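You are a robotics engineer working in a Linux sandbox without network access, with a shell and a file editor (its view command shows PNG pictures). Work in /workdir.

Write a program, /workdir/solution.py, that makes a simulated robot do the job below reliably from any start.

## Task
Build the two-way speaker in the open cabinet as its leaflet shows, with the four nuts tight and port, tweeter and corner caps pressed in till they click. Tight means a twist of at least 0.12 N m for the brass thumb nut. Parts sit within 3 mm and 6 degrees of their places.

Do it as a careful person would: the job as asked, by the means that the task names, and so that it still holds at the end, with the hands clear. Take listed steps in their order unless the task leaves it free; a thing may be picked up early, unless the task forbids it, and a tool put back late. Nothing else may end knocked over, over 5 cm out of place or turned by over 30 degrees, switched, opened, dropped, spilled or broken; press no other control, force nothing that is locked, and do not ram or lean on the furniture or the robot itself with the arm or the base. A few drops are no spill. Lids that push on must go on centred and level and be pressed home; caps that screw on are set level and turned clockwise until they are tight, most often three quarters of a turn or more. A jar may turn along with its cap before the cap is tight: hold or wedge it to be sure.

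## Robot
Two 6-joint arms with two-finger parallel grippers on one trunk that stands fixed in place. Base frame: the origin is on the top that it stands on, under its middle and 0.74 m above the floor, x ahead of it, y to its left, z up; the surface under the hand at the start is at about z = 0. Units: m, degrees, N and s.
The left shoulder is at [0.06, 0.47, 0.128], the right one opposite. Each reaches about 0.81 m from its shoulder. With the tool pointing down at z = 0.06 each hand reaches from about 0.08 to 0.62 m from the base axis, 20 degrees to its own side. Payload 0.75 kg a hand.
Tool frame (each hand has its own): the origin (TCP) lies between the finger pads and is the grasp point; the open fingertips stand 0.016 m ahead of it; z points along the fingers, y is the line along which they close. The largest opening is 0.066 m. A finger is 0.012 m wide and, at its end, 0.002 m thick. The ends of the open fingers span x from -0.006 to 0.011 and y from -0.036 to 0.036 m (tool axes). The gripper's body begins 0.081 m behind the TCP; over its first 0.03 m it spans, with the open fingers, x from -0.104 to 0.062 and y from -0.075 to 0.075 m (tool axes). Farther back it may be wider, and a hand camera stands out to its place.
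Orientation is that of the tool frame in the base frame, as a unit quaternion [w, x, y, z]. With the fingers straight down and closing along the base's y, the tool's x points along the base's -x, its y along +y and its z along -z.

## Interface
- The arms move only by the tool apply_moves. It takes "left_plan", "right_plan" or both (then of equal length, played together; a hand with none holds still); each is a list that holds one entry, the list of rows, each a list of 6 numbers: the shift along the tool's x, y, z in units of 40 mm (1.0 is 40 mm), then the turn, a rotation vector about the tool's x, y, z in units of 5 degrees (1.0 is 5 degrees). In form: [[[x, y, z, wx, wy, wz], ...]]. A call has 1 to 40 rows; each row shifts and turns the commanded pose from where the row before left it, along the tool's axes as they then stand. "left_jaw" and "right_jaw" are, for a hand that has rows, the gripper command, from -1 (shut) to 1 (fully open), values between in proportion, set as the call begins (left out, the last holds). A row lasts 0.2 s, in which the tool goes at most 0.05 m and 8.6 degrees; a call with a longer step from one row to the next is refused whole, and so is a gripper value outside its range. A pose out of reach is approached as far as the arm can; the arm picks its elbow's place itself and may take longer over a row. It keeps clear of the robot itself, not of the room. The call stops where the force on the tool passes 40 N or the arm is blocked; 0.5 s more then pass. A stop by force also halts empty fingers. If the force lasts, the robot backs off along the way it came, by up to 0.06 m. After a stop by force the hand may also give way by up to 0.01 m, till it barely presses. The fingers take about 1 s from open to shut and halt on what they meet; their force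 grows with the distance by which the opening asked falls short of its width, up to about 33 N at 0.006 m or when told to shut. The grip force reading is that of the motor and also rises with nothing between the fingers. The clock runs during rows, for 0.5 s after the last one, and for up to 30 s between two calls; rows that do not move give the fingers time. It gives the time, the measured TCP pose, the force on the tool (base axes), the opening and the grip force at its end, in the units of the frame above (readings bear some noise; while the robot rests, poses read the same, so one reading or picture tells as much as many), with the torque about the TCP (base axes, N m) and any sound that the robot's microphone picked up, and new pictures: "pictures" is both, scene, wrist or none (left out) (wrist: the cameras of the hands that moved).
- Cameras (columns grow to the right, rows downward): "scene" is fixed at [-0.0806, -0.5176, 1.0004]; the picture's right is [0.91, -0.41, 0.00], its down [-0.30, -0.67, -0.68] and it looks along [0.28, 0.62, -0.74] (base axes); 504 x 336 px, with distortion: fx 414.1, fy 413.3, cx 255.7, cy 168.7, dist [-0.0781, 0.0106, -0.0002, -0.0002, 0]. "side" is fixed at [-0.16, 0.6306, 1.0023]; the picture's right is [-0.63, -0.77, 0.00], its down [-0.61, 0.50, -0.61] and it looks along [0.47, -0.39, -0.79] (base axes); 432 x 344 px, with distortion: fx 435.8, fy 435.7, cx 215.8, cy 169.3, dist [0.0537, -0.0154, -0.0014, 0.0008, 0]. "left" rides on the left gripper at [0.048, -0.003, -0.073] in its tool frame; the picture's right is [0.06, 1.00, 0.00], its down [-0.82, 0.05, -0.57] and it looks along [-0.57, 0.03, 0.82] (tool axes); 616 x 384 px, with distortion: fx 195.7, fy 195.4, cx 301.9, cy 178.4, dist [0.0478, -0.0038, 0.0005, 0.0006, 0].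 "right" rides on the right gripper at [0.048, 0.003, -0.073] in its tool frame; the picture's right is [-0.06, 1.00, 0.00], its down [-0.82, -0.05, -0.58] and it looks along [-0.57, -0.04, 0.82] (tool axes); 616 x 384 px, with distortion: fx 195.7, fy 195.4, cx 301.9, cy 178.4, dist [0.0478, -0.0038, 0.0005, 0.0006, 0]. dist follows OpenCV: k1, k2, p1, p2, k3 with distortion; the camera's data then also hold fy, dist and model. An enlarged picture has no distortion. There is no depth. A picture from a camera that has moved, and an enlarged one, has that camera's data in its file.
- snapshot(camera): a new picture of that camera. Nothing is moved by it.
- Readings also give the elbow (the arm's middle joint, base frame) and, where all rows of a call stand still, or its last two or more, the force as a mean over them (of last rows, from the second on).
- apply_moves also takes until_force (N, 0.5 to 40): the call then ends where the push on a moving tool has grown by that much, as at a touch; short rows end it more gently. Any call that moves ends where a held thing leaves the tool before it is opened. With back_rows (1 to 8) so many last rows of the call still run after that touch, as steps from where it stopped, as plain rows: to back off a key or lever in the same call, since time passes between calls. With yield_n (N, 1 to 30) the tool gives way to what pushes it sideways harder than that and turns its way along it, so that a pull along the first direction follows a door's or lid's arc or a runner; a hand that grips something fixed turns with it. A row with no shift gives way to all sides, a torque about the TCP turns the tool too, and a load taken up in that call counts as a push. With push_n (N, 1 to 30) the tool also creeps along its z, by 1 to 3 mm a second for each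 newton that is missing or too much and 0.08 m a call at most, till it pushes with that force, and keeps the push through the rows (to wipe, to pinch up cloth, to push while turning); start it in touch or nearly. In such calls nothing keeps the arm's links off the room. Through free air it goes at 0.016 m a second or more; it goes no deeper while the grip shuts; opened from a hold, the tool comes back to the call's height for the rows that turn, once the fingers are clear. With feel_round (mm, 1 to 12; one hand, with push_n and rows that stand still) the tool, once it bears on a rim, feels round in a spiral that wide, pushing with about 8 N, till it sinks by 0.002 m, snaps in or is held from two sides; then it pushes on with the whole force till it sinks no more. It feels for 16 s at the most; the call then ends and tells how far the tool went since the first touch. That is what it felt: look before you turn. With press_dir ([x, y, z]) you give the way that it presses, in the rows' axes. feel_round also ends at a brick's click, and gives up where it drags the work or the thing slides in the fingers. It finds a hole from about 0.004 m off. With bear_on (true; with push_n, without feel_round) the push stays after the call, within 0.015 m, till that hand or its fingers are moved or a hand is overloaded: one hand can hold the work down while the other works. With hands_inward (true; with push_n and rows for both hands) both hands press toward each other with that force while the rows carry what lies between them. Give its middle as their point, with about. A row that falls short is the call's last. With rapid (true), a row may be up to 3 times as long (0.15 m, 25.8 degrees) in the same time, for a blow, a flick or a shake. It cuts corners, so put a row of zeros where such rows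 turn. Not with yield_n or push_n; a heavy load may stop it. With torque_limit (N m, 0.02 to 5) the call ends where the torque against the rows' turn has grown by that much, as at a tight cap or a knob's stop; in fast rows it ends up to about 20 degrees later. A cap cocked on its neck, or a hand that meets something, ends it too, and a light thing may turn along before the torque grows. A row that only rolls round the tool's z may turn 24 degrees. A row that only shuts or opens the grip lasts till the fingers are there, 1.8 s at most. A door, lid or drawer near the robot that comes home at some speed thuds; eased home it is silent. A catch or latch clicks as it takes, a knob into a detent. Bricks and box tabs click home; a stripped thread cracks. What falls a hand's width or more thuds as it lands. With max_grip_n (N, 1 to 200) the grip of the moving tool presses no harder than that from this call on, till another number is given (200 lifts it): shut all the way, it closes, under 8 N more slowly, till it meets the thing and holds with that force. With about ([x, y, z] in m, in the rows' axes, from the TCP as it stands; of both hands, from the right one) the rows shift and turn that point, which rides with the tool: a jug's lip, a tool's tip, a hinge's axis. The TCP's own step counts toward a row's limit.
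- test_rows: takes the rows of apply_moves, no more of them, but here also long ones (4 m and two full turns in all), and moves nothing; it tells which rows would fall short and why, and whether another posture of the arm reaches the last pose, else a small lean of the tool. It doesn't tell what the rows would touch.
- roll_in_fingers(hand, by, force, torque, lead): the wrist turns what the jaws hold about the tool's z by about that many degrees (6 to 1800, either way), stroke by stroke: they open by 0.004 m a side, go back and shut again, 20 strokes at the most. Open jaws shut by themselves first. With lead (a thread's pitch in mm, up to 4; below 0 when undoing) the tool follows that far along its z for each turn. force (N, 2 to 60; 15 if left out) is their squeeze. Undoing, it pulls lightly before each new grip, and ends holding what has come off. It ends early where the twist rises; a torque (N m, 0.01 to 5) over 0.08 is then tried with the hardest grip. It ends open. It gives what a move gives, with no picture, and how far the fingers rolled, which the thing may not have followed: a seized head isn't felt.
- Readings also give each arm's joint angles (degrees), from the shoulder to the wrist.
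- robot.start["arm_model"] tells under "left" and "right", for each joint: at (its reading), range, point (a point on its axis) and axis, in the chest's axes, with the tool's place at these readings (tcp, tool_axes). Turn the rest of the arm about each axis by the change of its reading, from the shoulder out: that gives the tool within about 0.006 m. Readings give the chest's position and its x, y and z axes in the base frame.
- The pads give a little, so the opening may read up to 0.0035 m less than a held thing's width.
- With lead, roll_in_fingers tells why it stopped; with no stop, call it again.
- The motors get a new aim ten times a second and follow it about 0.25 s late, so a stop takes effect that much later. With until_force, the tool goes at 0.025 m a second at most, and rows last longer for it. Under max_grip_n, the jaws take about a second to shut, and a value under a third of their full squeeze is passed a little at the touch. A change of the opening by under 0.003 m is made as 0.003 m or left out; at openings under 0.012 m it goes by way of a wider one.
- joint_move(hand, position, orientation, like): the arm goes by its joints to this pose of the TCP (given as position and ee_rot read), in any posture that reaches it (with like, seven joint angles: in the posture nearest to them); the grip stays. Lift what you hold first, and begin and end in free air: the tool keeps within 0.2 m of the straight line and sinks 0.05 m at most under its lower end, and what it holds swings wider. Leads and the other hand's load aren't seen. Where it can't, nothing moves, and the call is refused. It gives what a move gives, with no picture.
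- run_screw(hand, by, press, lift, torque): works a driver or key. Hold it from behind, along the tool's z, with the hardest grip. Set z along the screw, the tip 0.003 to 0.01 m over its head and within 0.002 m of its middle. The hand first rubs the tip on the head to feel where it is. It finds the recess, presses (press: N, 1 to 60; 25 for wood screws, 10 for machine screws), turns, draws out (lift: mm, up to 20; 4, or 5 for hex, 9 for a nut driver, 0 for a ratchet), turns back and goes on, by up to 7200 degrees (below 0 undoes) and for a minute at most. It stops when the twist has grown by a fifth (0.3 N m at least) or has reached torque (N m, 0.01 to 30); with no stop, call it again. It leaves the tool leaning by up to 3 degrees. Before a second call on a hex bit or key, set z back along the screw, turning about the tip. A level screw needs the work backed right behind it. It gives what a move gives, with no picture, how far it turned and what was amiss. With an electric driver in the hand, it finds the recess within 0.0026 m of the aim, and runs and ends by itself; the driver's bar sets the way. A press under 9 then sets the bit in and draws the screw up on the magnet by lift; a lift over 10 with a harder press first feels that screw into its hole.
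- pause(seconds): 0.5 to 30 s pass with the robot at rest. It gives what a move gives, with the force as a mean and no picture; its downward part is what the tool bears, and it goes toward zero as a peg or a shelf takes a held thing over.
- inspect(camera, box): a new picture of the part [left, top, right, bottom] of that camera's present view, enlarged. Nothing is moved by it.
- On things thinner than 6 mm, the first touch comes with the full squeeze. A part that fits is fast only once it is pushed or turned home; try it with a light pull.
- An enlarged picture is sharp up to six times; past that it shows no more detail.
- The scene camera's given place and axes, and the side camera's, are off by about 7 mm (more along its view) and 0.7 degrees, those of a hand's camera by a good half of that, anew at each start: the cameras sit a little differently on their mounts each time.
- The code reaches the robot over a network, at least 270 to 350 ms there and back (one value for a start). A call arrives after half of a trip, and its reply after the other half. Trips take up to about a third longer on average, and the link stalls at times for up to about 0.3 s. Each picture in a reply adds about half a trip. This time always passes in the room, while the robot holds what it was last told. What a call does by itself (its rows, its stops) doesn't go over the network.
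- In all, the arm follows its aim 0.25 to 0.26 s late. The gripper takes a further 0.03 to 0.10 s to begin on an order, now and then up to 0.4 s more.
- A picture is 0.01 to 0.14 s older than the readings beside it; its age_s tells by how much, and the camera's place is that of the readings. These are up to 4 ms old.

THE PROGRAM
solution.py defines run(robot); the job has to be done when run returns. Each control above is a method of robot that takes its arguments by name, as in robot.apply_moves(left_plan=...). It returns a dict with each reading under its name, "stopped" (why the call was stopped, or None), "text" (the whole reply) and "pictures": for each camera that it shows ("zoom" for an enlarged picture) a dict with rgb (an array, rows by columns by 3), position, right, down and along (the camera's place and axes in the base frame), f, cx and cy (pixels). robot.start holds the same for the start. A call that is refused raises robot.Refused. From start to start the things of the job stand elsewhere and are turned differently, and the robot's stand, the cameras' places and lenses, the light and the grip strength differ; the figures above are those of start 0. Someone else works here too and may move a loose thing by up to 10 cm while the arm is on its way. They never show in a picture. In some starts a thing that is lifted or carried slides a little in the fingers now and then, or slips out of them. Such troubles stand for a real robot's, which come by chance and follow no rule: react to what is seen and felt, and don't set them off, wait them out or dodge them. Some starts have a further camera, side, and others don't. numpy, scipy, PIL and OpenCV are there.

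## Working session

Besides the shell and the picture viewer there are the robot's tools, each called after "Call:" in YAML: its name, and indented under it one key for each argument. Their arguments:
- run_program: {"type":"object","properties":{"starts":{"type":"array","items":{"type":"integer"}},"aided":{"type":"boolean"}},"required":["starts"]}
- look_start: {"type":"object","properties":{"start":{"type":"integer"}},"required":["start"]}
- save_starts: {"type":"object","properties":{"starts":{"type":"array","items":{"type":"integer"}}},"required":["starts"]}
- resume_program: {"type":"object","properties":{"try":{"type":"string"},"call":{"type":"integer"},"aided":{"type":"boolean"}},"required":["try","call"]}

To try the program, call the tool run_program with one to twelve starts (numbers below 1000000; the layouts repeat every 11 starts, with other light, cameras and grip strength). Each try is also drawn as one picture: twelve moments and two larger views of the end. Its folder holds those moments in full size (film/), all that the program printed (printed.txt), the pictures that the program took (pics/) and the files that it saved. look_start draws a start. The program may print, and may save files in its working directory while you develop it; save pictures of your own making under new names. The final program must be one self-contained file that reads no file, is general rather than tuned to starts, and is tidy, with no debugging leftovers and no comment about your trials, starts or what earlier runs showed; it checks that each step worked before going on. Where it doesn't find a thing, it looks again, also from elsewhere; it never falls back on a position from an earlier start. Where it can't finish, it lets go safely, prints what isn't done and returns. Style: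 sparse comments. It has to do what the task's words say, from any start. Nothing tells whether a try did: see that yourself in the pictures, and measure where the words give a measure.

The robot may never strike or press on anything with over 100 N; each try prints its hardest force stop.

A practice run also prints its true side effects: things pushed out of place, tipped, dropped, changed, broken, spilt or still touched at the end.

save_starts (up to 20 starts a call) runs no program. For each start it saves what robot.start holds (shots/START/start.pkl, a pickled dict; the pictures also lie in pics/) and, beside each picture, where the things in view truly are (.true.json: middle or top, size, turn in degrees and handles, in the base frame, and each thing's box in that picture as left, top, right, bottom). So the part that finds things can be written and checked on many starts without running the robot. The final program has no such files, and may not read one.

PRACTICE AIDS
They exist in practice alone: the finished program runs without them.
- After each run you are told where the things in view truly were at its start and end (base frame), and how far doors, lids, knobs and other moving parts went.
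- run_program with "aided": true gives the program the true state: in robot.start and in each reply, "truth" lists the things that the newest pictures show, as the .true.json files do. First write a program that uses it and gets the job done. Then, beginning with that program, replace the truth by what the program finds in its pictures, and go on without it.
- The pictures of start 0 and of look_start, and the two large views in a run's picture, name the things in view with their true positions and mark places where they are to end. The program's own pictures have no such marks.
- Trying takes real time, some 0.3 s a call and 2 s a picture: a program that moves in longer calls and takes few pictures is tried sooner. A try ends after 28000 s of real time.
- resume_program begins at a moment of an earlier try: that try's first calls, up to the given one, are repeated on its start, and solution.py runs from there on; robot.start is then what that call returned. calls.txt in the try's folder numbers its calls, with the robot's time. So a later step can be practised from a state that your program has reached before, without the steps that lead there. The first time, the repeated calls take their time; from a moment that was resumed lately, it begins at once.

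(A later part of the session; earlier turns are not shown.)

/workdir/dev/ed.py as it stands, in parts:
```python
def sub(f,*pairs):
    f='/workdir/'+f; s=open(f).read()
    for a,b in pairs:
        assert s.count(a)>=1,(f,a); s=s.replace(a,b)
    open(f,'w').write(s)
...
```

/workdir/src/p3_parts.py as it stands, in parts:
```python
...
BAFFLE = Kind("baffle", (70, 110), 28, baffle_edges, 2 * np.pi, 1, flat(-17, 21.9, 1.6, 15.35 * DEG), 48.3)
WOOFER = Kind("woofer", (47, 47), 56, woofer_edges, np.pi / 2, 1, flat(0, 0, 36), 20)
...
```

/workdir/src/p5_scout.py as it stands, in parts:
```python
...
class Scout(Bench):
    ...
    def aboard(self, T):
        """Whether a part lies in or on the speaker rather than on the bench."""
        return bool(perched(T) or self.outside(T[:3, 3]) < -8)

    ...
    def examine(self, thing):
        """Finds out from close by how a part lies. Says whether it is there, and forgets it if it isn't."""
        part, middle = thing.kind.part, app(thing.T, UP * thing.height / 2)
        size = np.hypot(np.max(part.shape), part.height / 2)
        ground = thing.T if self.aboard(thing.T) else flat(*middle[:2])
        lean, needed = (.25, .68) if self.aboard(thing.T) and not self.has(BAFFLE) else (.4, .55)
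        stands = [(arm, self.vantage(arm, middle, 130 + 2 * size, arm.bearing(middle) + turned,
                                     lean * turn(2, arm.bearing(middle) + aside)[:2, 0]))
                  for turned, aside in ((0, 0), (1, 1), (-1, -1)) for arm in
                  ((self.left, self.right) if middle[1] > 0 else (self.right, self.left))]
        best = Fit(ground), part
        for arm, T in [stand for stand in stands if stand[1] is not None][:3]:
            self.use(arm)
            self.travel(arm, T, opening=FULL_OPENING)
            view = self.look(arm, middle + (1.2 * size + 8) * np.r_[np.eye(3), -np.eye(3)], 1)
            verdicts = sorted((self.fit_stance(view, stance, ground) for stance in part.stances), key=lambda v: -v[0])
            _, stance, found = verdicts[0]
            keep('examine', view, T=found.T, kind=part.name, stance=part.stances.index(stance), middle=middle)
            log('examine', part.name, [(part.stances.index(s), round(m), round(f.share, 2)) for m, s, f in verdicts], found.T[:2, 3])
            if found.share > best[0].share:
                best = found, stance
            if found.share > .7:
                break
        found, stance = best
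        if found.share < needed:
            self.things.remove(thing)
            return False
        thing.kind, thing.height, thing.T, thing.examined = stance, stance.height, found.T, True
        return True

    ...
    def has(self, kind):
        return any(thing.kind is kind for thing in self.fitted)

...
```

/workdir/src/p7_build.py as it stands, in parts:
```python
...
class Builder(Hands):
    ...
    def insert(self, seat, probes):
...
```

```bash
cd /workdir && cat dev/ed.py && cat build.sh && cat dev/part.py && cat dev/devlog.py && cat dev/resume.txt && ls runs | tail -30
```

```text
def sub(f,*pairs):
    f='/workdir/'+f; s=open(f).read()
    for a,b in pairs:
        assert s.count(a)>=1,(f,a); s=s.replace(a,b)
    open(f,'w').write(s)
def span(f,a,b,new):
    f='/workdir/'+f; s=open(f).read(); i=s.index(a); j=s.index(b,i+1) if b else len(s)
    open(f,'w').write(s[:i]+new+s[j:])
#!/bin/bash
cd /workdir; cat src/p*.py dev/devlog.py dev/$1.py > solution.py; python3 -m py_compile solution.py
def main(robot):
    f, n = open('/workdir/dev/resume.txt').read().split()
    B = resumed(robot, f)
    try:
        for seat in SEATS[len(B.fitted):int(n)]:
            B.install(seat); save_state(B, seat.kind.name.split()[-1])
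        print('DONE')
    except Trouble as t:
        log('TROUBLE', t); print('TROUBLE', len(B.fitted), t)
    B.withdraw(B.left); B.withdraw(B.right)


import pickle, time, traceback, os
np.set_printoptions(precision=2, suppress=True, linewidth=200)
_LOG = open('log.txt', 'a')
_T0 = time.time()
_N = dict(keep=0, calls=0, t=0.)
def log(*a):
    print('[%d %.0fs]' % (_N['calls'], _N['t']), *[round(float(v), 2) if isinstance(v, (float, np.floating)) else v for v in a], file=_LOG, flush=True)
def keep(name, view, **more):
    a = view.arm
    d = dict(jpg=cv2.imencode('.png', view.image)[1], f=view.f, centre=view.centre, k=view.k, stated=view.stated, eye=view.eye, screens=view.screens, **more)
    if a: d.update(side=a.side, opening=view.opening, mount=a.mount, offset=a.offset, base=a.base, stated_mount=a.stated_mount, table=a.table)
    os.makedirs('k', exist_ok=True)
    pickle.dump(d, open('k/%04d_%s.pkl' % (_N['calls'], name), 'wb'))
class Spy:
    def __init__(self, robot): self._r = robot; self.start = robot.start; self.Refused = robot.Refused
    def __getattr__(self, name):
        def call(**k):
            r = getattr(self._r, name)(**k); _N['calls'] += 1; _N['t'] = r.get('time', _N['t'])
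            extra = {key: v for key, v in r.items() if not key.startswith(('left', 'right', 'chest')) and not key.startswith(('stopped in', 'stops so')) and key not in ('time', 'pictures', 'text', 'truth') and v}
            if extra: log('  ~', name, str(extra)[:400])
            return r
        return call
def save_state(B, tag):
    arms = {a.side: dict(base=a.base, offset=a.offset, mount=a.mount, stated_mount=a.stated_mount, command=a.command, table=a.table, grip=a.grip, held=a.held and a.held.kind.name, mount_samples=a.mount_samples[:8]) for a in (B.left, B.right)}
    os.makedirs('st', exist_ok=True)
    pickle.dump(dict(arms=arms, leaflet=B.leaflet.__dict__, things=[(t.kind.name, t.T) for t in B.things], fitted=[(t.kind.name, t.T) for t in B.fitted], scene_error=B.scene_error, rests=[t.T for t in B.rests], calls=_N['calls'], pics=B.robot.start['pictures']), open('st/%04d_%s.pkl' % (_N['calls'], tag), 'wb'))
    log('=== state', tag, 'wall', round(time.time() - _T0))
def load_state(B, f):
    d = pickle.load(open(f, 'rb')); names = {k.name: k for k in KIT + [CABINET]}
    for a in (B.left, B.right):
        s = d['arms'][a.side]; a.__dict__.update(s); a.held = s['held'] and Thing(names[s['held']], np.eye(4))
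    B.leaflet.__dict__.update(d['leaflet']); B.things = [Thing(names[n], T) for n, T in d['things']]; B.cabinet = B.things[0]
    B.fitted = [Thing(names[n], T) for n, T in d['fitted']]; B.scene_error = d.get('scene_error'); B.rests = [Thing(BAFFLE, T) for T in d.get('rests', [])]; B.cabinet.height = 110 if B.has(BAFFLE) else 97; _N['calls'] = d['calls']
def resumed(robot, f):
    f = __import__('glob').glob('/workdir/runs/' + f)[0]
    start = dict(robot.pause(seconds=.5)); start['pictures'] = pickle.load(open(f, 'rb'))['pics']; robot.start = start
    B = Builder(robot); load_state(B, f); _N['calls'] += 1
    return B
real_run = run
def run(robot):
    try: main(Spy(robot))
    except Exception: log(traceback.format_exc()[-900:]); print('EXC')
- 20 crossover:2,baffle:1,woofer:2,washer:2,nut:2,cap:2
037_start92
038_start92
039_start82
039_start83
039_start85
039_start86
039_start90
039_start92
040_start82
040_start83
040_start86
040_start92
041_start100
041_start101
041_start102
041_start103
041_start104
041_start105
041_start94
041_start95
041_start96
041_start97
041_start98
041_start99
042_start102
042_start95
042_start96
042_start97
042_start98
042_start99
```

```bash
cd /workdir && cat src/p3_parts.py src/p3b_spots.py
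```

```text
# ---------------------------------------------------------------- the parts

# An edge is a row: point, tangent, inward direction, and the colour change on going inward (zero: any change).
ANY = np.zeros(3)
LIGHTER = np.array([.33, .34, .33])
YELLOWER = np.array([.9, .3, -1.2])
REDDER = np.array([1., -.3, -.8])
GREENER = np.array([-1., 1., -.3])

PINS = [(x, y) for y in (-100., 100.) for x in (-60., 60.)]
STUDS = [(x, y - 40) for y in (-38., 38.) for x in (-38., 38.)]
WOOFER_HOLE, TWEETER_HOLE, PORT_HOLE = (0., -40.), (-28., 62.), (32., 62.)
FRONT = 88.8


def segment(a, b, inward, tint, count):
    a, b = np.array(a, float), np.array(b, float)
    points = a + (np.arange(count)[:, None] + .5) / count * (b - a)
    return np.c_[points, np.tile(np.r_[unit(b - a), inward, tint], (count, 1))]


def rim(shape, z, tint, at=(0, 0), count=32, trim=0.):
    """The edge of a level disc (shape is its radius) or rectangle (its half sides)."""
    if np.isscalar(shape):
        angles = np.arange(count) * 2 * np.pi / count
        out = np.c_[np.cos(angles), np.sin(angles), np.zeros(count)]
        edges = np.c_[shape * out, np.cross(UP, out), -out, np.tile(tint, (count, 1))]
    else:
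        x, y = shape
        across = max(int(count * x / (x + y) / 2), 3)
        edges = np.vstack([segment((trim - x, s * y, 0), (x - trim, s * y, 0), (0, -s, 0), tint, across)
                           for s in (-1, 1)] +
                          [segment((s * x, trim - y, 0), (s * x, y - trim, 0), (-s, 0, 0), tint,
                                   max(count // 2 - across, 3)) for s in (-1, 1)])
    edges[:, :3] += (*at, z)
    return edges


def facing(edges, eye):
    """Whether the outer side of the upright wall at each edge is turned to the eye."""
    return ((eye - edges[:, :3]) * edges[:, 6:9]).sum(1) < 0


def flanks(radius, bottom, top, eye, tint, at=(0, 0), count=5):
    """The two sides of an upright cylinder's outline."""
    to_eye = eye[:2] - at
    if norm(to_eye) < radius + .35 * abs(eye[2] - top) * min(1, 3 / (top - bottom)):
        return np.zeros((0, 12))
    angles = np.arctan2(to_eye[1], to_eye[0]) + np.array([-1, 1]) * np.arccos(radius / norm(to_eye))
    return np.vstack([segment((*(at + radius * out), bottom), (*(at + radius * out), top), (*-out, 0), tint, count)
                      for out in np.c_[np.cos(angles), np.sin(angles)]])


def solid(shape, bottom, top, eye, tint, at=(0, 0), count=32, trim=0., crease=False):
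    """The outline of a disc or box, and if asked the crease between its top and its sides."""
    upper, lower = rim(shape, top, tint, at, count, trim), rim(shape, bottom, tint, at, count, trim)
    near = facing(upper, eye)
    upper[near, 9:12] = ANY
    edges = [upper if crease else upper[~near], lower[near]]
    if np.isscalar(shape) and top - bottom > 4:
        edges.append(flanks(shape, bottom, top, eye, tint, at, 3))
    return np.vstack(edges)


def rounded(shape, height, radius, eye, tint):
    """The outline of a box with rounded edges. Short upright edges are left out: shadows blur them."""
    middle, half = UP * height / 2, np.r_[shape, height / 2] - radius
    axes, edges = np.diag(half), []
    for k, i, j in [(0, 1, 2), (1, 2, 0)] + [(2, 0, 1)] * (height > 35):
        for a, b in ((-1, -1), (-1, 1), (1, -1), (1, 1)):
            if (a * (eye - middle)[i] > half[i]) != (b * (eye - middle)[j] > half[j]):
                centre, along = middle + a * axes[i] + b * axes[j], axes[k] * (1 - 1 / half[k])
                edges.append(segment(centre - along, centre + along, ANY, tint, int(9 + half[k] / 4)))
    edges = np.vstack(edges)
    inward = unit(np.cross(edges[:, 3:6], eye - edges[:, :3]))
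    inward *= np.sign((inward * (middle - edges[:, :3])).sum(1))[:, None]
    edges[:, :3] -= radius * inward
    edges[:, 6:9] = inward
    return edges


def covered(edges, eye, shape, z, at=(0, 0)):
    """Whether the sight line to each edge passes through a level disc or rectangle above it."""
    points = edges[:, :3]
    hit = points[:, :2] + (eye - points)[:, :2] * (z - points[:, 2:]) / (eye[2] - points[:, 2:]) - at
    inside = norm(hit) < shape if np.isscalar(shape) else (abs(hit) < shape).all(1)
    return inside & (points[:, 2] < z)


def beside(edges, eye, shape, z, at=(0, 0)):
    return edges[~covered(edges, eye, shape, z, at)]


def bore(radius, bottom, top, eye, tint, at=(0, 0), count=32):
    """The outline of what is seen through a hole."""
    upper, lower = rim(radius, top, tint, at, count), rim(radius, bottom, tint, at, count)
    return np.vstack([upper[facing(upper, eye)], lower[covered(lower, eye, radius - .1, top, at)]])


def finger_edges(opening):
    def model(eye):
        edges = []
        for side in (-1, 1):
            half = opening / 2
            edges += [segment((8.23, side * (half + 1.53), 16), (15.4, side * (half + 17.5), -20), (-1, 0, 0),
                              -LIGHTER, 16),
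                      segment((8.23, side * (half - .07), 16), (-1.8, side * (half - .07), 16), (0, side, 0),
                              -LIGHTER, 8),
                      segment((-1.8, side * (half - .07), 16), (-16.04, side * (half + 3.93), -24), (0, side, 0),
                              -LIGHTER, 16)]
        return np.vstack(edges)
    model.past_fingers = False
    return model


def cabinet_edges(eye):
    inner = []
    for side in (-1, 1):
        inner += [rim(6.2, 12, -YELLOWER, (side * 39, -48), 12),
                  rim((21.1, 33.1), 14.6, -LIGHTER, (side * 26, 60), 20, 3),
                  rim((24.2, 36.2), 14.6, LIGHTER, (side * 26, 60), 20, 5)]
    inner = np.vstack(inner)
    return np.vstack([rim((69.9, 109.8), 80, YELLOWER, count=80, trim=12),
                      rim((61., 101.), 80, -LIGHTER, count=80, trim=12), inner[covered(inner, eye, (60, 100), 80)]])


def baffle_edges(eye):
    holes = [(40., WOOFER_HOLE, 48), (17.5, TWEETER_HOLE, 24), (16.4, PORT_HOLE, 24)]
    return np.vstack([solid((70., 110.), 0, 8, eye, -YELLOWER, count=72, trim=4)] +
                     [bore(radius, 0, 8, eye, YELLOWER, at, count) for radius, at, count in holes])


def plate_edges(eye):
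    return np.vstack([solid((46., 28.), 0, 1.6, eye, GREENER, count=64, trim=2)] +
                     [bore(3.26, 0, 1.6, eye, -GREENER, (x, 0), 12) for x in (-39, 39)])


def board_edges(eye):
    return np.vstack([beside(beside(plate_edges(eye), eye, 18, 24.5), eye, 18, 13), solid(17., 22.65, 24.5, eye, ANY)])


def foam(shape, height):
    return lambda eye: rounded(shape, height, 2.5, eye, .5 * LIGHTER - .6 * YELLOWER)


def batten(shape, height):
    return lambda eye: rounded(shape, height, 2.3, eye, REDDER)


def tweeter_edges(eye):
    lower = rim(24.95, 15.5, ANY)
    return np.vstack([rim(24.95, 22.5, -YELLOWER), lower[facing(lower, eye)], rim(14.85, 23.5, -LIGHTER)])


def port_edges(eye):
    tube = np.vstack([solid(15.7, 1, 37, eye, -LIGHTER), flanks(15.7, 4, 24, eye, -LIGHTER)])
    throat = rim(13.4, 44.2, YELLOWER)
    return np.vstack([rim(20.93, 48.1, -YELLOWER), beside(tube, eye, 22, 40), throat[~facing(throat, eye)]])


def woofer_edges(eye):
    return np.vstack([beside(rim((46.9, 46.9), 45, ANY, count=64, trim=2), eye, 42.5, 49),
                      solid(41.75, 45, 49, eye, -LIGHTER), beside(rim(32.6, 45.2, YELLOWER), eye, 12, 52)] +
                     [rim(3.33, 45, ANY, (x, y + 40), 12) for x, y in STUDS])


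def washer_edges(eye):
    return np.vstack([solid(8., 0, 5, eye, REDDER, crease=True), rim(3.3, 5, -LIGHTER, count=12)])


def nut_edges(eye):
    return np.vstack([solid(10.6, 3.2, 12, eye, .7 * YELLOWER + .4 * LIGHTER, crease=True),
                      rim(2.8, 12, -LIGHTER, count=12)])


def cap_edges(eye):
    return solid(9., 0, 12.1, eye, -YELLOWER)


def stud_edges(eye):
    centre, angles = UP * 105.5, np.linspace(-1.3, 1.3, 14)[:, None]
    side = unit(np.cross(UP, eye))
    out = np.cos(angles) * unit(np.cross(eye - centre, side)) + np.sin(angles) * side
    tip = np.c_[centre + 2.5 * out, unit(np.cross(eye - centre, out)), -out, np.zeros((14, 3))]
    return np.vstack([tip, flanks(2.5, 97, 105.5, eye, ANY, count=9)])


def pin_edges(eye):
    shoulder = rim(3., 94.8, ANY, count=20)
    return np.vstack([rim(1.7, 97, ANY, count=16), shoulder[~facing(shoulder, eye)], flanks(3., 89, 94.8, eye, ANY)])


def plain(model):
    """The model for any background: its edges may change colour in any way."""
    return lambda eye: model(eye) * (np.arange(12) < 9)


def moved(model, T):
    """The model of something that stands at T."""
    def placed(eye):
        edges = model(app(inv(T), eye))
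        return np.c_[app(T, edges[:, :3]), edges[:, 3:6] @ T[:3, :3].T, edges[:, 6:9] @ T[:3, :3].T, edges[:, 9:]]
    return placed


def stacked(cylinders, rings, tint):
    """The model, from any side, of cylinders (radius, bottom, top) on one axis with rings (radius, z) as edges."""
    circles = np.vstack([rim(radius, z, ANY, count=int(12 * np.sqrt(radius))) for radius, z in rings])

    def depth(points, eye):
        ray, nearest = points - eye, np.full(len(points), np.inf)
        a, b = (ray[:, :2] ** 2).sum(1) + 1e-9, ray[:, :2] @ eye[:2]
        for radius, bottom, top in cylinders:
            root = b * b - a * (eye[:2] @ eye[:2] - radius ** 2)
            wall = (np.outer([-1, 1], np.sqrt(abs(root))) - b) / a
            ends = np.sort(np.outer([bottom - eye[2], top - eye[2]], 1 / (ray[:, 2] + 1e-9)), 0)
            enter, leave = np.maximum(wall[0], ends[0]), np.minimum(wall[1], ends[1])
            nearest = np.where((root > 0) & (enter < leave), np.minimum(nearest, enter), nearest)
        return (nearest - 1) * norm(ray)

    def model(eye):
        arcs = circles[facing(circles, eye) | (abs(circles[:, 2] - eye[2]) > .1 * norm(eye))]
        edges = np.vstack([arcs] + [flanks(radius + .02, bottom, top, eye, ANY, count=int(2 + (top - bottom) / 3))
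                                    for radius, bottom, top in cylinders])
        edges = edges[depth(edges[:, :3], eye) > -.5]
        side = unit(np.cross(edges[:, 3:6], eye - edges[:, :3]))
        this, that = (np.isfinite(depth(edges[:, :3] + by * side, eye)) for by in (.7, -.7))
        edges[:, 6:9] = np.where(this[:, None], side, -side)
        edges[this != that, 9:12] = tint
        return edges
    return model


class Kind:
    """shape is a radius or two half sides. It looks the same after a turn by period (0: after any turn).

    The fingertips take it at hold, closing along that frame's y on a part of it that is width wide."""

    def __init__(self, name, shape, height, edges=None, period=0., count=0, hold=None, width=0.):
        self.name, self.shape, self.height, self.edges, self.period = name, shape, height, edges, period
        self.count, self.hold, self.width = count, hold, width
        self.part, self.stances, self.body, self.righted, self.likeness = self, [self], np.eye(4), None, edges

    def turns(self, fine=15 * DEG):
        return np.arange(0, 2 * np.pi - 1e-6, self.period or fine)

    def spins(self, fine=15 * DEG):
        """The turns of the hand at which it can be taken."""
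        return self.turns(fine) if self.period <= np.pi else np.array([0, np.pi])

    def may_lie(self, body, shape, height, edges, period, hold, width):
        """Adds a way to lie after a fall. Tipping its +x side up brings the part to the stance added before."""
        stance = Kind(self.name, shape, height, edges, period, 0, pose(hold), width)
        stance.part, stance.body, stance.righted = self, body, self.stances[-1]
        self.stances.append(stance)

    def may_roll(self, cylinders, rings, tint, *stances):
        """A round part may lie on its side or its head. A stance is a lean, a height to hold at and a width."""
        self.likeness = stacked(cylinders, rings, tint)
        corners = np.array([(side * radius, 0, z) for radius, *ends in cylinders for z in ends for side in (-1, 1)])
        for lean, along, width in stances:
            R, on_side = turn(1, lean * DEG), lean < 180
            low, high = (corners @ R.T).min(0), (corners @ R.T).max(0)
            body = pose((-(low[0] + high[0]) / 2, 0, -low[2]), R)
            self.may_lie(body, ((high[0] - low[0]) / 2, self.shape) if on_side else self.shape, high[2] - low[2],
                         moved(self.likeness, body), 2 * np.pi * on_side,
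                         app(body, (0, 0, along)) - 2.5 * on_side * UP, width)

    def may_topple(self, box, first, second):
        """A box may stand on an end, or lie on its third face. first and second are the holds for these."""
        (x, y), z = self.shape, self.height / 2
        middle = pose(-z * UP)
        self.may_lie(pose(x * UP, turn(1, np.pi / 2)) @ middle, (z, y), 2 * x, box((z, y), 2 * x), np.pi, first, 2 * y)
        self.may_lie(pose(y * UP, turn(1, np.pi / 2) @ turn(2, np.pi / 2) @ turn(1, np.pi / 2)) @ middle, (x, z), 2 * y,
                     box((x, z), 2 * y), np.pi, second, 2 * z)

    def may_flip(self, underside, hold):
        """A board may lie face down. It is then stood on an end, leaning so that it tips onto its back."""
        x, y = self.shape
        for body, height, period in ((pose((x, 0, 0), turn(1, 72 * DEG)) @ pose((-x, 0, 0)), 2 * x, 2 * np.pi),
                                     (pose(self.height * UP, turn(1, np.pi)), self.height, np.pi)):
            self.may_lie(body, self.shape, height, moved(underside, body), period, app(body, hold), 2 * y)


CABINET = Kind("cabinet", (70, 110), 97, cabinet_edges, 2 * np.pi)
BAFFLE = Kind("baffle", (70, 110), 28, baffle_edges, 2 * np.pi, 1, flat(-17, 21.9, 1.6, 15.35 * DEG), 48.3)
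WOOFER = Kind("woofer", (47, 47), 56, woofer_edges, np.pi / 2, 1, flat(0, 0, 36), 20)
BOARD = Kind("crossover", (46, 28), 25, board_edges, np.pi, 1, flat(0, 0, 16), 34)
BLOCK = Kind("damping block", (32, 20), 30, foam((32, 20), 30), np.pi, 2, flat(0, 0, 22.5), 40)
BRACE = Kind("brace", (60.5, 6), 30, batten((60.5, 6), 30), np.pi, 1, flat(-16, 0, 5), 12)
TWEETER = Kind("tweeter", 25., 27, tweeter_edges, 0, 1, flat(0, 0, 17), 50)
PORT = Kind("port", 21., 48, port_edges, 0, 1, flat(0, 0, 42), 42)
NUT = Kind("thumb nut", 10.6, 12, nut_edges, 0, 4, flat(0, 0, 5), 21.2)
WASHER = Kind("washer", 8., 5, washer_edges, 0, 4, flat(0, 0, 1.2), 16)
CAP = Kind("corner cap", 9., 13, cap_edges, 0, 4, flat(0, 0, 4.5), 18)
KIT = [BAFFLE, WOOFER, BOARD, BLOCK, BRACE, TWEETER, PORT, NUT, WASHER, CAP]

BOARD.may_flip(moved(plate_edges, pose(1.6 * UP, turn(1, np.pi))), (-30, 0, 5))
BLOCK.may_topple(foam, (4, 0, 50), (14, 0, 26))
BRACE.may_topple(batten, (3, 0, 92), (34, 0, 5))
TWEETER.may_roll([(15.2, 0, 1.5), (16.7, 1.5, 15.5), (25, 15.5, 22.5), (8, 22.5, 28.5)],
                 [(15.2, 0), (25, 15.5), (25, 22.5), (14.85, 23)],
                 -YELLOWER, (57, 16.5, 50), (90, 10, 33.4), (180, 10, 33.4))
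PORT.may_roll([(15.7, 0, 40), (21, 40, 48)], [(15.7, 0), (13.4, 0), (21, 40), (21, 48)],
              -LIGHTER, (82.5, 41.5, 42), (180, 14, 31.4))
NUT.may_roll([(5.9, 0, 3.2), (10.6, 3.2, 12)], [(5.9, 0), (3.5, 0), (2.8, .45), (10.6, 3.2), (10.6, 12), (2.8, 12)],
             .7 * YELLOWER + .4 * LIGHTER, (90, 5.6, 21.2), (180, 7.6, 21.2))
CAP.may_roll([(9, 0, 12.3)], [(9, 0), (4.15, 0), (3.05, .45), (9, 12.3)], -YELLOWER, (90, 5.3, 18), (180, 7.6, 18))


class Thing:
    def __init__(self, kind, T, view=None):
        self.kind, self.T, self.view = kind, T, view
        self.height, self.failed, self.examined = kind.height, [], False

    def corners(self, T=None, margin=0.):
        """Points round its foot and its top."""
        shape = np.add(self.kind.shape, margin)
        ring = rim(shape, 0, ANY, count=8)[:, :2] * 1.08 if np.isscalar(shape) else \
            np.array([(x, y) for x in (-1, 0, 1) for y in (-1, 0, 1) if x or y]) * shape
        return app(self.T if T is None else T, [(x, y, z) for z in (0, self.height) for x, y in ring])

    def distance(self, points):
        local, shape = app(inv(self.T), points), self.kind.shape
        if np.isscalar(shape):
            aside = norm(local[..., :2]) - shape
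        else:
            beyond = abs(local[..., :2]) - shape
            aside = norm(np.maximum(beyond, 0)) + np.minimum(beyond.max(-1), 0)
        above = np.maximum(local[..., 2] - self.height, -local[..., 2])
        return np.hypot(np.maximum(aside, 0), np.maximum(above, 0)) + np.minimum(np.maximum(aside, above), 0)


# ---------------------------------------------------------------- finding things by their colours

# A paint is a range of lightness, red over green and green over blue, all as logarithms relative to the table.
WOOD = (-1.3, .05, .11), (.5, .25, .42)
DARK = (-9, -.2, -.3), (-.45, .02, -.04)
GREY = (-.5, -.17, -.32), (.5, -.03, -.11)
WHITE = (-.02, -.1, -.14), (.8, .02, -.025)
PAPER = (-.7, -.3, -.4), (.8, .02, -.035)
GREEN = (-1.5, -2, -.2), (.3, -.17, .6)
BRASS = (-1, -.12, .33), (.6, .21, 2)
ORANGE = (-1, .23, .1), (.6, 1, 2)
BEECH = (-.8, .11, .1), (.3, .23, .36)
GLARE = (.12, -.16, -.05), (.9, .2, .6)
SHADOW = (-9, -1, -1), (-.35, 1, 2)


def outline(shape, at=(0, 0), count=16):
    return rim(shape, 0, ANY, at, count)[:, :2]


HOLES = np.vstack([outline(33., WOOFER_HOLE), outline(10., TWEETER_HOLE, 8), outline(10., PORT_HOLE, 8)])
FLANGE = np.array([(a * x, b * y) for a in (-1, 1) for b in (-1, 1) for x, y in ((43, 30), (30, 43))])

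# A pattern is a list of terms: paints, whether they must be there or not, a height, and points at that height.
PATTERNS = {
    CABINET: [([WOOD], 1, 80, np.r_[outline((62, 102), count=48), outline((35, 70), count=24)]),
              ([WOOD], -1, 80, outline((84, 124), count=48))],
    BOARD: [([GREEN], 1, 2, np.array([(x, y) for x in (-10, 0, 10) for y in (-24, 24)] +
                                     [(x, y) for x in (-42, 42) for y in (-8, 8)])),
            ([GREEN], -1, 2, outline((52, 34), count=32)), ([DARK, GREY], 1, 24, outline(11.))],
    BLOCK: [([WHITE], 1, 30, np.r_[outline((28, 16), count=24), outline((16, 6))]),
            ([WHITE], -1, 30, outline((41, 29), count=32))],
    BRACE: [([BEECH], 1, 30, outline((55, 2), count=48)), ([BEECH], -1, 30, outline((68, 24), count=48))],
    BAFFLE: [([DARK], 1, 20, np.r_[outline((65, 105), count=48), outline(46., WOOFER_HOLE)]), ([DARK], -1, 20, HOLES),
             ([DARK], -1, 20, outline((78, 118), count=48))],
    TWEETER: [([GREY], 1, 22, outline(20.)), ([DARK], 1, 25, outline(8.)), ([GREY], -1, 22, outline(33.))],
    PORT: [([DARK], 1, 48, np.r_[outline(18.), outline(13.)]), ([DARK], -1, 48, outline(27.))],
    WOOFER: [([BRASS], 1, 42, outline(26.)), ([DARK], 1, 49, outline(38.)),
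             ([GREY, WHITE], 1, 45, FLANGE)],
    WASHER: [([ORANGE], 1, 5, outline(5.6)), ([ORANGE], -1, 5, outline(12.5))],
    NUT: [([BRASS, GLARE], 1, 12, outline(7.)), ([BRASS], -1, 12, outline(17.)),
          ([SHADOW, BRASS], 1, 12, np.zeros((1, 2)))],
    CAP: [([GREY], 1, 13, np.r_[outline(6.), outline(2.5, count=4)]), ([GREY, DARK], -1, 13, outline(16.))],
}
PATTERNS.update({
    stance: [(paints, 1, .6 * stance.height, outline(np.multiply(stance.shape, .5))),
             (paints, -1, .6 * stance.height, outline(np.add(stance.shape, 7 + stance.height / 4)))]
    for part, paints in ((BOARD, [GREEN]), (BLOCK, [WHITE]), (BRACE, [BEECH]), (TWEETER, [GREY, DARK]), (PORT, [DARK]),
                         (NUT, [BRASS]), (CAP, [GREY])) for stance in part.stances[1:] if stance.height < 50})
WORKSPACE = (-20, -230), (730, 680)


def shades(colours):
    r, g, b = np.moveaxis(np.log(colours + 8), -1, 0)
    return np.stack([(r + g + b) / 3, r - g, g - b], -1)


def painted(view, points, table, paints):
    """How well each point's colour fits one of the paints, from -1 to 1. Glare may clip a warm colour to white."""
    X = app(inv(view.eye), points)
    colours = view.sample(view.project(X), .8)
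    clipped = np.clip((colours[..., 1:] - 238) / 14, 0, 1)
    shade = shades(colours) - table
    guesses = shade, shade + .6 * table * np.concatenate([np.zeros_like(shade[..., :1]), clipped], -1)
    inside = [(np.minimum(guess - low, high - guess) / (.1, .02, .025)).min(-1)
              for low, high in paints for guess in guesses]
    return np.clip(np.max(inside, 0), -1, 1) * view.shows(X)


def coloured(view, thing):
    """How well the picture shows a part's own colour where it is thought to lie, from -1 to 1."""
    paints, _, z, points = PATTERNS[thing.kind][0]
    return painted(view, app(thing.T, [(x, y, z) for x, y in points]), view.arm.table, paints).mean()


def lattice(low, high, step):
    xs, ys = (np.arange(a, b, step, dtype=np.float32) for a, b in zip(low, high))
    return np.stack(np.meshgrid(xs, ys, np.float32(0), indexing="ij"), -1)[:, :, 0]


def table_shade(views):
    """The most common colour of the bench in these pictures."""
    grid = lattice((60, -200), (540, 420), 6)
    seen = []
    for view in views:
        X = app(inv(view.eye), grid)
        seen.append(shades(view.sample(view.project(X), .8))[view.shows(X)])
    seen = np.concatenate(seen)
    scaled = seen[::len(seen) // 1500 + 1] / [.22, .025, .035]
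    near = norm(scaled[:, None] - scaled) < 1
    lit = scaled[:, 0] > np.median(scaled[:, 0]) - .5
    return scaled[near[(near.sum(1) * lit).argmax()]].mean(0) * [.22, .025, .035]


def spots(view, table, kind, area=WORKSPACE, lift=0., most=8):
    """Where the kind's pattern shows in a picture: scores up to 1 and poses, the best first."""
    step = 2 if np.max(kind.shape) < 65 else 4
    margin = np.max(kind.shape) + 24
    low, high = np.array(area[0]) - margin, np.array(area[1]) + margin
    coarse = lattice(low, high, 20)
    coarse = coarse[view.shows(app(inv(view.eye), coarse + UP * lift))]
    if len(coarse) < 2:
        return []
    grid, layers = lattice(np.maximum(coarse.min(0)[:2] - 20, low), np.minimum(coarse.max(0)[:2] + 20, high), step), []
    for paints, sign, z, _ in PATTERNS[kind]:
        layers.append((sign * painted(view, grid + UP * (z + lift), table, paints)).astype(np.float32))
    yaws = np.arange(0, kind.period, min(6 / np.max(kind.shape), .2) * step / 2) if kind.period else [0.]
    scores = []
    for yaw in yaws:
        terms = []
        for layer, (_, _, _, points) in zip(layers, PATTERNS[kind]):
            cells = np.rint(points @ turn(2, yaw)[:2, :2].T / step).astype(int)
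            reach = abs(cells).max()
            kernel = np.zeros((2 * reach + 1,) * 2, np.float32)
            np.add.at(kernel, tuple((cells + reach).T), 1 / len(cells))
            terms.append(cv2.filter2D(layer, -1, kernel, borderType=cv2.BORDER_CONSTANT))
        scores.append((np.mean(terms, 0) + np.min(terms, 0)) / 2)
    best = np.max(scores, 0) * ((grid[..., :2] > area[0]) & (grid[..., :2] < area[1])).all(-1)
    found = []
    while len(found) < most and best.max() > .2:
        i, j = np.unravel_index(best.argmax(), best.shape)
        near = norm(grid - grid[i, j]) < 1.5 * np.min(kind.shape) + 8
        x, y, _ = grid[near & (best > best[i, j] - .04)].mean(0)
        found.append((best[i, j], flat(x, y, lift, yaws[np.argmax([score[i, j] for score in scores])])))
        best[near] = 0
    return found
```

```bash
cd /workdir && python3 - <<'E'
import sys; sys.path.insert(0,'dev')
from ed import sub
sub('src/p5_scout.py',
("""        lean, needed = (.25, .68) if self.aboard(thing.T) and not self.has(BAFFLE) else (.4, .55)
""","""        lean, needed = .4, .55
        if self.aboard(thing.T) and part is not WOOFER:
            lean, needed = (.4, .8) if self.has(BAFFLE) else (.25, .68)
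"""),
("""                best = found, stance
            if found.share > .7:
""","""                best = found, stance
            if found.share > max(needed, .7):
"""))
E
cat dev/carry.py; cat dev/full.py; ls runs/042_start97/st runs/042_start99/st runs/042_start102/st runs/042_start98/st runs/042_start95/st; grep -n "SETBACK\|TROUBLE" runs/042_start9[5789]/log.txt runs/042_start102/log.txt | cut -c1-170
```

```text
def main(robot):
    f, n, names = open('/workdir/dev/resume.txt').read().split()
    if f == '-': B = Builder(robot); B.prepare(); save_state(B, 'survey')
    else: B = resumed(robot, f)
    rnd = np.random.default_rng(int(robot.start['left_position'][1] * 1e4 + robot.start['right_position'][2] * 1e7) % 100000)
    left = {k.split(':')[0]: int(k.split(':')[1]) for k in names.split(',')}
    bring_over, drive, armed = Builder.bring_over, Arm.drive, []
    def d(arm, path, **o):
        if not armed: return drive(arm, path, **o)
        armed.pop()
        k = int(rnd.uniform(.15, 1) * len(path)) + 1
        drive(arm, path[:k])
        thing, arm.held = arm.held, None
        arm.jaws(arm.opening + 7); robot.pause(seconds=1.); arm.held = thing
        log('DROPPED', thing.kind.name, k, len(path), (arm.tool @ arm.grip)[:3, 3], 'outside', B.outside((arm.tool @ arm.grip)[:3, 3]))
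        raise Setback('test drop')
    def s(B, seat):
        name = seat.kind.name.split()[-1]
        if left.get(name, 0) > 0 and (seat.kind.count == 1 or id(seat) not in done):
            left[name] -= 1; armed.append(1); done.add(id(seat))
        return bring_over(B, seat)
    done = set()
    Builder.bring_over, Arm.drive = s, d
    try:
        for seat in SEATS[len(B.fitted):int(n)]:
            try: B.install(seat)
            except Trouble as t:
                if seat.kind in (BAFFLE, WOOFER): raise
                log('TROUBLE', t); print('TROUBLE', seat.kind.name, t); B.recover(); B.fitted.append(Thing(seat.kind, seat.T))
                B.things = [x for x in B.things if x.kind.part is not seat.kind or seat.kind.count > 1]
            save_state(B, seat.kind.name.split()[-1])
        print('DONE')
    except Trouble as t:
        log('TROUBLE', t); print('TROUBLE', len(B.fitted), t)
    finally: Builder.bring_over, Arm.drive = bring_over, drive
    B.withdraw(B.left); B.withdraw(B.right)
def main(robot):
    prepare, install = Builder.prepare, Builder.install
    def p(B): prepare(B); save_state(B, 'survey')
    def i(B, seat):
        try: install(B, seat)
        except Trouble as t: log('TROUBLE', t); raise
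        save_state(B, seat.kind.name.split()[-1])
    Builder.prepare, Builder.install = p, i
    try: real_run(robot)
    finally: Builder.prepare, Builder.install = prepare, install
runs/042_start102/st:
0063_survey.pkl
0184_crossover.pkl
0212_block.pkl
0259_block.pkl
0292_brace.pkl
0340_baffle.pkl
0409_tweeter.pkl
0474_port.pkl
0542_woofer.pkl
0616_washer.pkl
0702_washer.pkl
0760_washer.pkl
0804_washer.pkl
0925_nut.pkl
1046_nut.pkl
1153_nut.pkl
1284_nut.pkl
1378_cap.pkl
1448_cap.pkl
1499_cap.pkl
2275_cap.pkl

runs/042_start95/st:
0059_survey.pkl
0157_crossover.pkl
0207_block.pkl
0261_block.pkl
0299_brace.pkl
0347_baffle.pkl
0394_tweeter.pkl
0459_port.pkl
0540_woofer.pkl
0649_washer.pkl
0784_washer.pkl
0830_washer.pkl
0886_washer.pkl
1012_nut.pkl
1276_nut.pkl
1375_nut.pkl
1493_nut.pkl
1559_cap.pkl
1636_cap.pkl
1675_cap.pkl
1768_cap.pkl

runs/042_start97/st:
0059_survey.pkl
0159_crossover.pkl
0219_block.pkl
0271_block.pkl
0306_brace.pkl
0366_baffle.pkl
0458_tweeter.pkl
0512_port.pkl
0577_woofer.pkl
0649_washer.pkl
0725_washer.pkl
0774_washer.pkl
0824_washer.pkl
1011_nut.pkl
1186_nut.pkl
1262_nut.pkl
1264_nut.pkl
1495_cap.pkl
1677_cap.pkl
1862_cap.pkl
2035_cap.pkl

runs/042_start98/st:
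0059_survey.pkl
0160_crossover.pkl
0210_block.pkl
0254_block.pkl
0292_brace.pkl
0343_baffle.pkl
0416_tweeter.pkl
0486_port.pkl

runs/042_start99/st:
0059_survey.pkl
0214_crossover.pkl
0245_block.pkl
0295_block.pkl
0357_brace.pkl
runs/042_start95/log.txt:43:[73 180s] SETBACK test drop
runs/042_start95/log.txt:54:[94 217s] SETBACK lost over the seat
runs/042_start95/log.txt:69:[108 239s] SETBACK the crossover is not in its place
runs/042_start95/log.txt:176:[314 618s] SETBACK test drop
runs/042_start95/log.txt:262:[474 892s] SETBACK test drop
runs/042_start95/log.txt:276:[504 947s] SETBACK test drop
runs/042_start95/log.txt:304:[554 1030s] SETBACK lost over the seat
runs/042_start95/log.txt:319:[570 1055s] SETBACK the washer is not in its place
runs/042_start95/log.txt:336:[606 1111s] SETBACK the washer hangs askew in the fingers
runs/042_start95/log.txt:390:[728 1374s] SETBACK test drop
runs/042_start95/log.txt:491:[930 1723s] SETBACK test drop
runs/042_start95/log.txt:548:[1051 1954s] SETBACK lost over the seat
runs/042_start95/log.txt:563:[1067 2010s] SETBACK the thumb nut is not in its place
runs/042_start95/log.txt:769:[1507 3022s] SETBACK test drop
runs/042_start95/log.txt:805:[1578 3143s] SETBACK lost over the seat
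runs/042_start95/log.txt:817:[1590 3161s] SETBACK the corner cap is not in its place
runs/042_start97/log.txt:44:[76 190s] SETBACK test drop
runs/042_start97/log.txt:96:[157 381s] TROUBLE no crossover was found
runs/042_start97/log.txt:184:[327 700s] SETBACK test drop
runs/042_start97/log.txt:285:[530 1060s] SETBACK lost over the seat
runs/042_start97/log.txt:294:[548 1090s] SETBACK lost over the seat
runs/042_start97/log.txt:320:[591 1159s] SETBACK test drop
runs/042_start97/log.txt:363:[679 1317s] SETBACK test drop
runs/042_start97/log.txt:448:[841 1599s] SETBACK lost over the seat
runs/042_start97/log.txt:469:[857 1653s] SETBACK the thumb nut is not in its place
runs/042_start97/log.txt:559:[1009 2461s] TROUBLE the thumb nut could not be picked up
runs/042_start97/log.txt:644:[1184 3195s] TROUBLE the thumb nut could not be picked up
runs/042_start97/log.txt:680:[1260 3499s] TROUBLE the thumb nut is out of reach
runs/042_start97/log.txt:682:[1262 3503s] TROUBLE the thumb nut is out of reach
runs/042_start97/log.txt:691:[1278 3530s] SETBACK test drop
runs/042_start97/log.txt:808:[1493 4330s] TROUBLE the corner cap could not be picked up
runs/042_start97/log.txt:893:[1675 4978s] TROUBLE the corner cap could not be picked up
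runs/042_start97/log.txt:997:[1860 5721s] TROUBLE the corner cap could not be picked up
runs/042_start97/log.txt:1082:[2033 6377s] TROUBLE the corner cap could not be picked up
runs/042_start98/log.txt:42:[73 181s] SETBACK lost over the seat
runs/042_start98/log.txt:57:[87 204s] SETBACK the crossover is not in its place
runs/042_start98/log.txt:74:[122 273s] SETBACK lost over the seat
runs/042_start98/log.txt:177:[310 578s] SETBACK test drop
runs/042_start98/log.txt:274:[501 913s] SETBACK test drop
runs/042_start98/log.txt:301:[584 1098s] TROUBLE no woofer was found
runs/042_start99/log.txt:45:[76 191s] SETBACK lost over the seat
runs/042_start99/log.txt:60:[90 215s] SETBACK the crossover is not in its place
runs/042_start99/log.txt:78:[131 291s] SETBACK test drop
runs/042_start99/log.txt:130:[212 483s] TROUBLE no crossover was found
runs/042_start99/log.txt:182:[310 672s] SETBACK the brace hangs askew in the fingers
runs/042_start99/log.txt:216:[377 796s] SETBACK lost over the seat
runs/042_start99/log.txt:223:[388 834s] TROUBLE the cabinet was lost from sight
runs/042_start102/log.txt:44:[77 194s] SETBACK test drop
runs/042_start102/log.txt:55:[101 234s] SETBACK test drop
runs/042_start102/log.txt:107:[182 420s] TROUBLE no crossover was found
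runs/042_start102/log.txt:178:[307 650s] SETBACK test drop
runs/042_start102/log.txt:273:[492 978s] SETBACK lost over the seat
runs/042_start102/log.txt:284:[510 1009s] SETBACK lost over the seat
runs/042_start102/log.txt:315:[562 1096s] SETBACK test drop
runs/042_start102/log.txt:357:[648 1264s] SETBACK test drop
runs/042_start102/log.txt:446:[821 1581s] SETBACK test drop
runs/042_start102/log.txt:511:[961 1863s] SETBACK test drop
runs/042_start102/log.txt:663:[1298 2489s] SETBACK lost over the seat
runs/042_start102/log.txt:679:[1314 2542s] SETBACK the corner cap is not in its place
runs/042_start102/log.txt:719:[1394 2675s] SETBACK test drop
runs/042_start102/log.txt:835:[1627 3085s] SETBACK the corner cap would not go in
runs/042_start102/log.txt:874:[1702 3211s] SETBACK the corner cap would not go in
runs/042_start102/log.txt:913:[1782 3347s] SETBACK the corner cap would not go in
runs/042_start102/log.txt:955:[1863 3479s] SETBACK the corner cap would not go in
runs/042_start102/log.txt:999:[1953 3626s] SETBACK the corner cap would not go in
runs/042_start102/log.txt:1054:[2051 3821s] SETBACK the corner cap is not in its place
runs/042_start102/log.txt:1182:[2263 4623s] SETBACK the left arm was stopped on its way
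runs/042_start102/log.txt:1189:[2273 4644s] TROUBLE the corner cap is out of reach
```

```bash
cd /workdir && echo "042_start97/st/0059_survey.pkl 1" > dev/resume.txt && ./build.sh part && sed -n 70,80p runs/042_start97/calls.txt | cut -c1-150
```

```text
70 179.8 s apply_moves
71 181.5 s apply_moves
72 181.9 s inspect
73 185.2 s apply_moves
74 186.9 s apply_moves
75 188.8 s pause
76 190.4 s apply_moves
77 191.5 s apply_moves
78 197.8 s apply_moves
79 198.2 s inspect
80 201.3 s apply_moves
```

Call:
resume_program:
  try: "042_start97"
  call: 76

```text
start 97: the program ran to its end; ended at 385 s after 82 calls; force stops 0; side effects: none; picture: runs/043_start97/film.png
truly, at the start (base frame, m): open speaker cabinet middle [0.363, 0.187, 0.049], turned -91.0 degrees; crossover board middle [0.169, 0.126, 0.013], turned -155.0 degrees; wooden brace middle [0.407, 0.505, 0.015], turned -1.0 degrees; damping block middle [0.47, 0.069, 0.015], turned -93.0 degrees; damping block middle [0.473, -0.184, 0.015], turned 99.0 degrees; speaker baffle middle [0.392, 0.36, 0.024], turned -86.0 degrees; square woofer middle [0.327, 0.034, 0.028], turned -94.0 degrees; orange washer middle [0.252, -0.067, 0.003], turned -16.0 degrees; orange washer middle [0.391, -0.068, 0.003], turned 52.0 degrees; orange washer middle [0.035, -0.07, 0.003], turned -39.0 degrees; orange washer middle [0.246, -0.01, 0.003], turned -128.0 degrees; port tube middle [0.126, -0.033, 0.024], turned -129.0 degrees; dome tweeter middle [0.67, -0.062, 0.014], turned 49.0 degrees; brass thumb nut middle [0.419, 0.009, 0.006], turned 117.0 degrees; grey corner cap middle [0.136, 0.266, 0.007], turned -161.0 degrees; brass thumb nut middle [0.141, 0.04, 0.006], turned 54.0 degrees
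truly, at the end (base frame, m): open speaker cabinet middle [0.363, 0.187, 0.049], turned -91.0 degrees; crossover board middle [0.315, 0.188, 0.026], turned 89.0 degrees; wooden brace middle [0.407, 0.505, 0.015], turned -1.0 degrees; damping block middle [0.47, 0.069, 0.015], turned -93.0 degrees; damping block middle [0.473, -0.184, 0.015], turned 99.0 degrees; speaker baffle middle [0.392, 0.36, 0.024], turned -86.0 degrees; square woofer middle [0.327, 0.034, 0.028], turned -94.0 degrees; orange washer middle [0.252, -0.067, 0.003], turned -16.0 degrees; orange washer middle [0.391, -0.068, 0.003], turned 52.0 degrees; orange washer middle [0.035, -0.07, 0.003], turned -39.0 degrees; orange washer middle [0.246, -0.01, 0.003], turned -128.0 degrees; port tube middle [0.126, -0.033, 0.024], turned -129.0 degrees; dome tweeter middle [0.67, -0.062, 0.014], turned 49.0 degrees; brass thumb nut middle [0.419, 0.009, 0.006], turned 117.0 degrees; grey corner cap middle [0.136, 0.266, 0.007], turned -161.0 degrees; brass thumb nut middle [0.141, 0.04, 0.006], turned 54.0 degrees
DONE
```

```bash
cd /workdir; cut -c1-220 runs/043_start97/log.txt; echo "042_start99/st/0059_survey.pkl 1" > dev/resume.txt
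```

```text
[61 196s]   ~ apply_moves {'stopped': "stopped in row 18 (left hand): the arm was blocked (arm near the robot's body); the commanded pose is now the measured one"}
[61 196s] SETBACK the left arm was stopped on its way
[64 198s] watch 5 0.89 0.95 194 [ 0.24  0.12 -0.  ] [ 0.   -0.   -0.02]
[67 210s] speaker 0.87 0.89 201 [-0.09 -0.27 -0.  ] [-0.   -0.    0.07]
[69 217s] sight crossover 0.05 6 [-1.33 -2.86  0.01]
[71 224s] identify crossover []
[71 224s] fallen crossover [(1.0, 2, array([193., 217.])), (0.45, 2, array([221., 187.]))]
[73 229s] examine crossover [(2, 79, 1.0), (1, -19, 0.32), (0, -88, 0.3)] [193.01 214.74]
[75 242s] sight crossover 1.0 56 [ 0.41  0.59 -0.31]
[79 250s]   settle [-0.06  0.57  0.01] [ 0.18  0.14 -0.16 -0.21  0.09  0.42] [  64.89   -5.63  136.6    -2.69   50.27 -165.31]
[79 250s] take crossover left spin 0.0 pitch 0.0 skew 0.0 cant 0.0 room 27.24 miss 0.57 high -0.01
[80 251s] shut 55.4 29.0
[83 254s] held crossover 0.98 46 [ 0.27 -0.09  0.03] [0.14 0.09 0.36]
[86 269s] held crossover 1.0 47 [ 0.03 -0.02 -0.09] [-0.13 -0.05 -0.01]
[88 273s] set down crossover [149.66 190.04   0.16]
[92 281s] examine crossover [(2, 86, 1.0), (1, -56, 0.28), (0, -86, 0.3)] [149.6  189.26]
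[94 292s] sight crossover 1.0 84 [-0.86  0.02 -0.6 ]
[98 300s]   settle [-0.19 -0.52 -0.25] [-0.12 -0.17  0.03  0.2  -0.04  0.32] [110.11  12.46 131.54 -51.03  67.12 -36.07]
[98 300s] take crossover left spin 180.0 pitch 47.0 skew 0.0 cant 0.0 room 8.9 miss 0.55 high 0.25
[99 302s] shut 55.6 28.7
[102 305s] held crossover 0.93 71 [-0.04  0.31  0.52] [ 0.17  0.29 -0.38]
[104 316s] held crossover 1.0 76 [ 0.42 -0.08 -0.41] [-0.04 -0.21 -0.06]
[106 320s] set down crossover [130.55 149.66   0.25]
[110 328s] examine crossover [(0, 67, 0.83), (2, -50, 0.36), (1, -78, 0.23)] [136.27 146.06]
[112 336s] sight crossover 0.93 106 [ 0.13 -0.44 -0.19]
[116 344s]   settle [-0.66 -0.27  0.64] [-0.01  0.05  0.08 -0.21 -0.14  0.27] [ 76.8    7.7  120.56  -2.59  52.94  47.51]
[116 344s] take crossover left spin 180.0 pitch 0.0 skew 0.0 cant 0.0 room 23.38 miss 0.71 high -0.64
[117 346s] shut 33.0 29.3
[120 349s] held crossover 0.86 75 [-0.11  0.02  0.07] [-0.18 -0.03 -0.03]
[122 355s] held crossover 0.91 79 [-0.1  -0.06  0.15] [ 0.14  0.06 -0.06]
[123 355s] speaker 0.88 0.97 116 [0.1  0.33 0.03] [ 0.    0.   -0.09]
[126 360s] held crossover 0.78 68 [ 0.   -0.06  0.05] [-0.22 -0.    0.04]
[127 360s] speaker 0.76 0.92 60 [ 0.24 -0.28  0.02] [0.   0.   0.21]
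[130 366s]   settle [ 0.27 -0.37  0.51] [ 0.06 -0.04  0.17 -0.13 -0.15 -0.11] [ 48.96  13.67 107.21  -2.79  59.93 -41.9 ]
[131 369s] lower 1.1 [-0.48  0.07  1.87] [1.3, -1.2, 1.9] 33.0
[132 369s] held crossover 0.78 68 [-0.01 -0.01  0.01] [-0.14  0.01 -0.01]
[133 371s] lower -2.0 [-0.27 -0.13  2.68] [0.7, -1.0, 3.3] 33.0
[137 376s] speaker 0.89 0.94 85 [-0.07  0.1  -0.  ] [ 0.    0.   -0.15]
[138 376s] seat both 0.83 [-0.66 -0.4   0.02] 0.82 [-0.74 -0.41  0.35]
[138 376s] seat crossover 0.83 95 [-0.65 -0.4   0.02] [-0.    0.01  0.4 ]
[138 376s] === state crossover wall 272
```

Call:
resume_program:
  try: "042_start99"
  call: 131

```text
start 99: the program ran to its end; ended at 617 s after 136 calls; force stops 1, the hardest at 59 N; side effects: none; picture: runs/044_start99/film.png
truly, at the start (base frame, m): open speaker cabinet middle [0.378, 0.306, 0.049], turned -92.0 degrees; crossover board middle [0.084, 0.141, 0.013], turned 17.0 degrees; wooden brace middle [0.478, 0.625, 0.015], turned -180.0 degrees; damping block middle [0.257, 0.179, 0.015], turned 60.0 degrees; damping block middle [0.483, 0.115, 0.015], turned -120.0 degrees; speaker baffle middle [0.395, 0.513, 0.022], turned -92.0 degrees; square woofer middle [0.373, 0.147, 0.028], turned -95.0 degrees; orange washer middle [0.178, 0.181, 0.003], turned -175.0 degrees; orange washer middle [0.283, -0.08, 0.003], turned -157.0 degrees; orange washer middle [0.177, 0.016, 0.003], turned -62.0 degrees; orange washer middle [0.168, 0.132, 0.003], turned 95.0 degrees; port tube middle [0.363, 0.009, 0.024], turned 180.0 degrees; dome tweeter middle [0.344, -0.078, 0.014], turned 179.0 degrees; brass thumb nut middle [0.312, -0.002, 0.006], turned 174.0 degrees; grey corner cap middle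 [0.203, 0.334, 0.007], turned -37.0 degrees; brass thumb nut middle [0.226, 0.079, 0.006], turned -62.0 degrees
truly, at the end (base frame, m): open speaker cabinet middle [0.379, 0.306, 0.049], turned -92.0 degrees; crossover board middle [0.331, 0.308, 0.026], turned 88.0 degrees; wooden brace middle [0.478, 0.625, 0.015], turned -180.0 degrees; damping block middle [0.257, 0.179, 0.015], turned 60.0 degrees; damping block middle [0.483, 0.115, 0.015], turned -120.0 degrees; speaker baffle middle [0.395, 0.513, 0.022], turned -92.0 degrees; square woofer middle [0.373, 0.147, 0.028], turned -95.0 degrees; orange washer middle [0.178, 0.181, 0.003], turned -175.0 degrees; orange washer middle [0.283, -0.08, 0.003], turned -157.0 degrees; orange washer middle [0.177, 0.016, 0.003], turned -62.0 degrees; orange washer middle [0.168, 0.132, 0.003], turned 95.0 degrees; port tube middle [0.363, 0.009, 0.024], turned 180.0 degrees; dome tweeter middle [0.344, -0.078, 0.014], turned 179.0 degrees; brass thumb nut middle [0.312, -0.002, 0.006], turned 174.0 degrees; grey corner cap middle [0.203, 0.334, 0.007], turned -37.0 degrees; brass thumb nut middle [0.226, 0.079, 0.006], turned -62.0 degrees
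DONE
```

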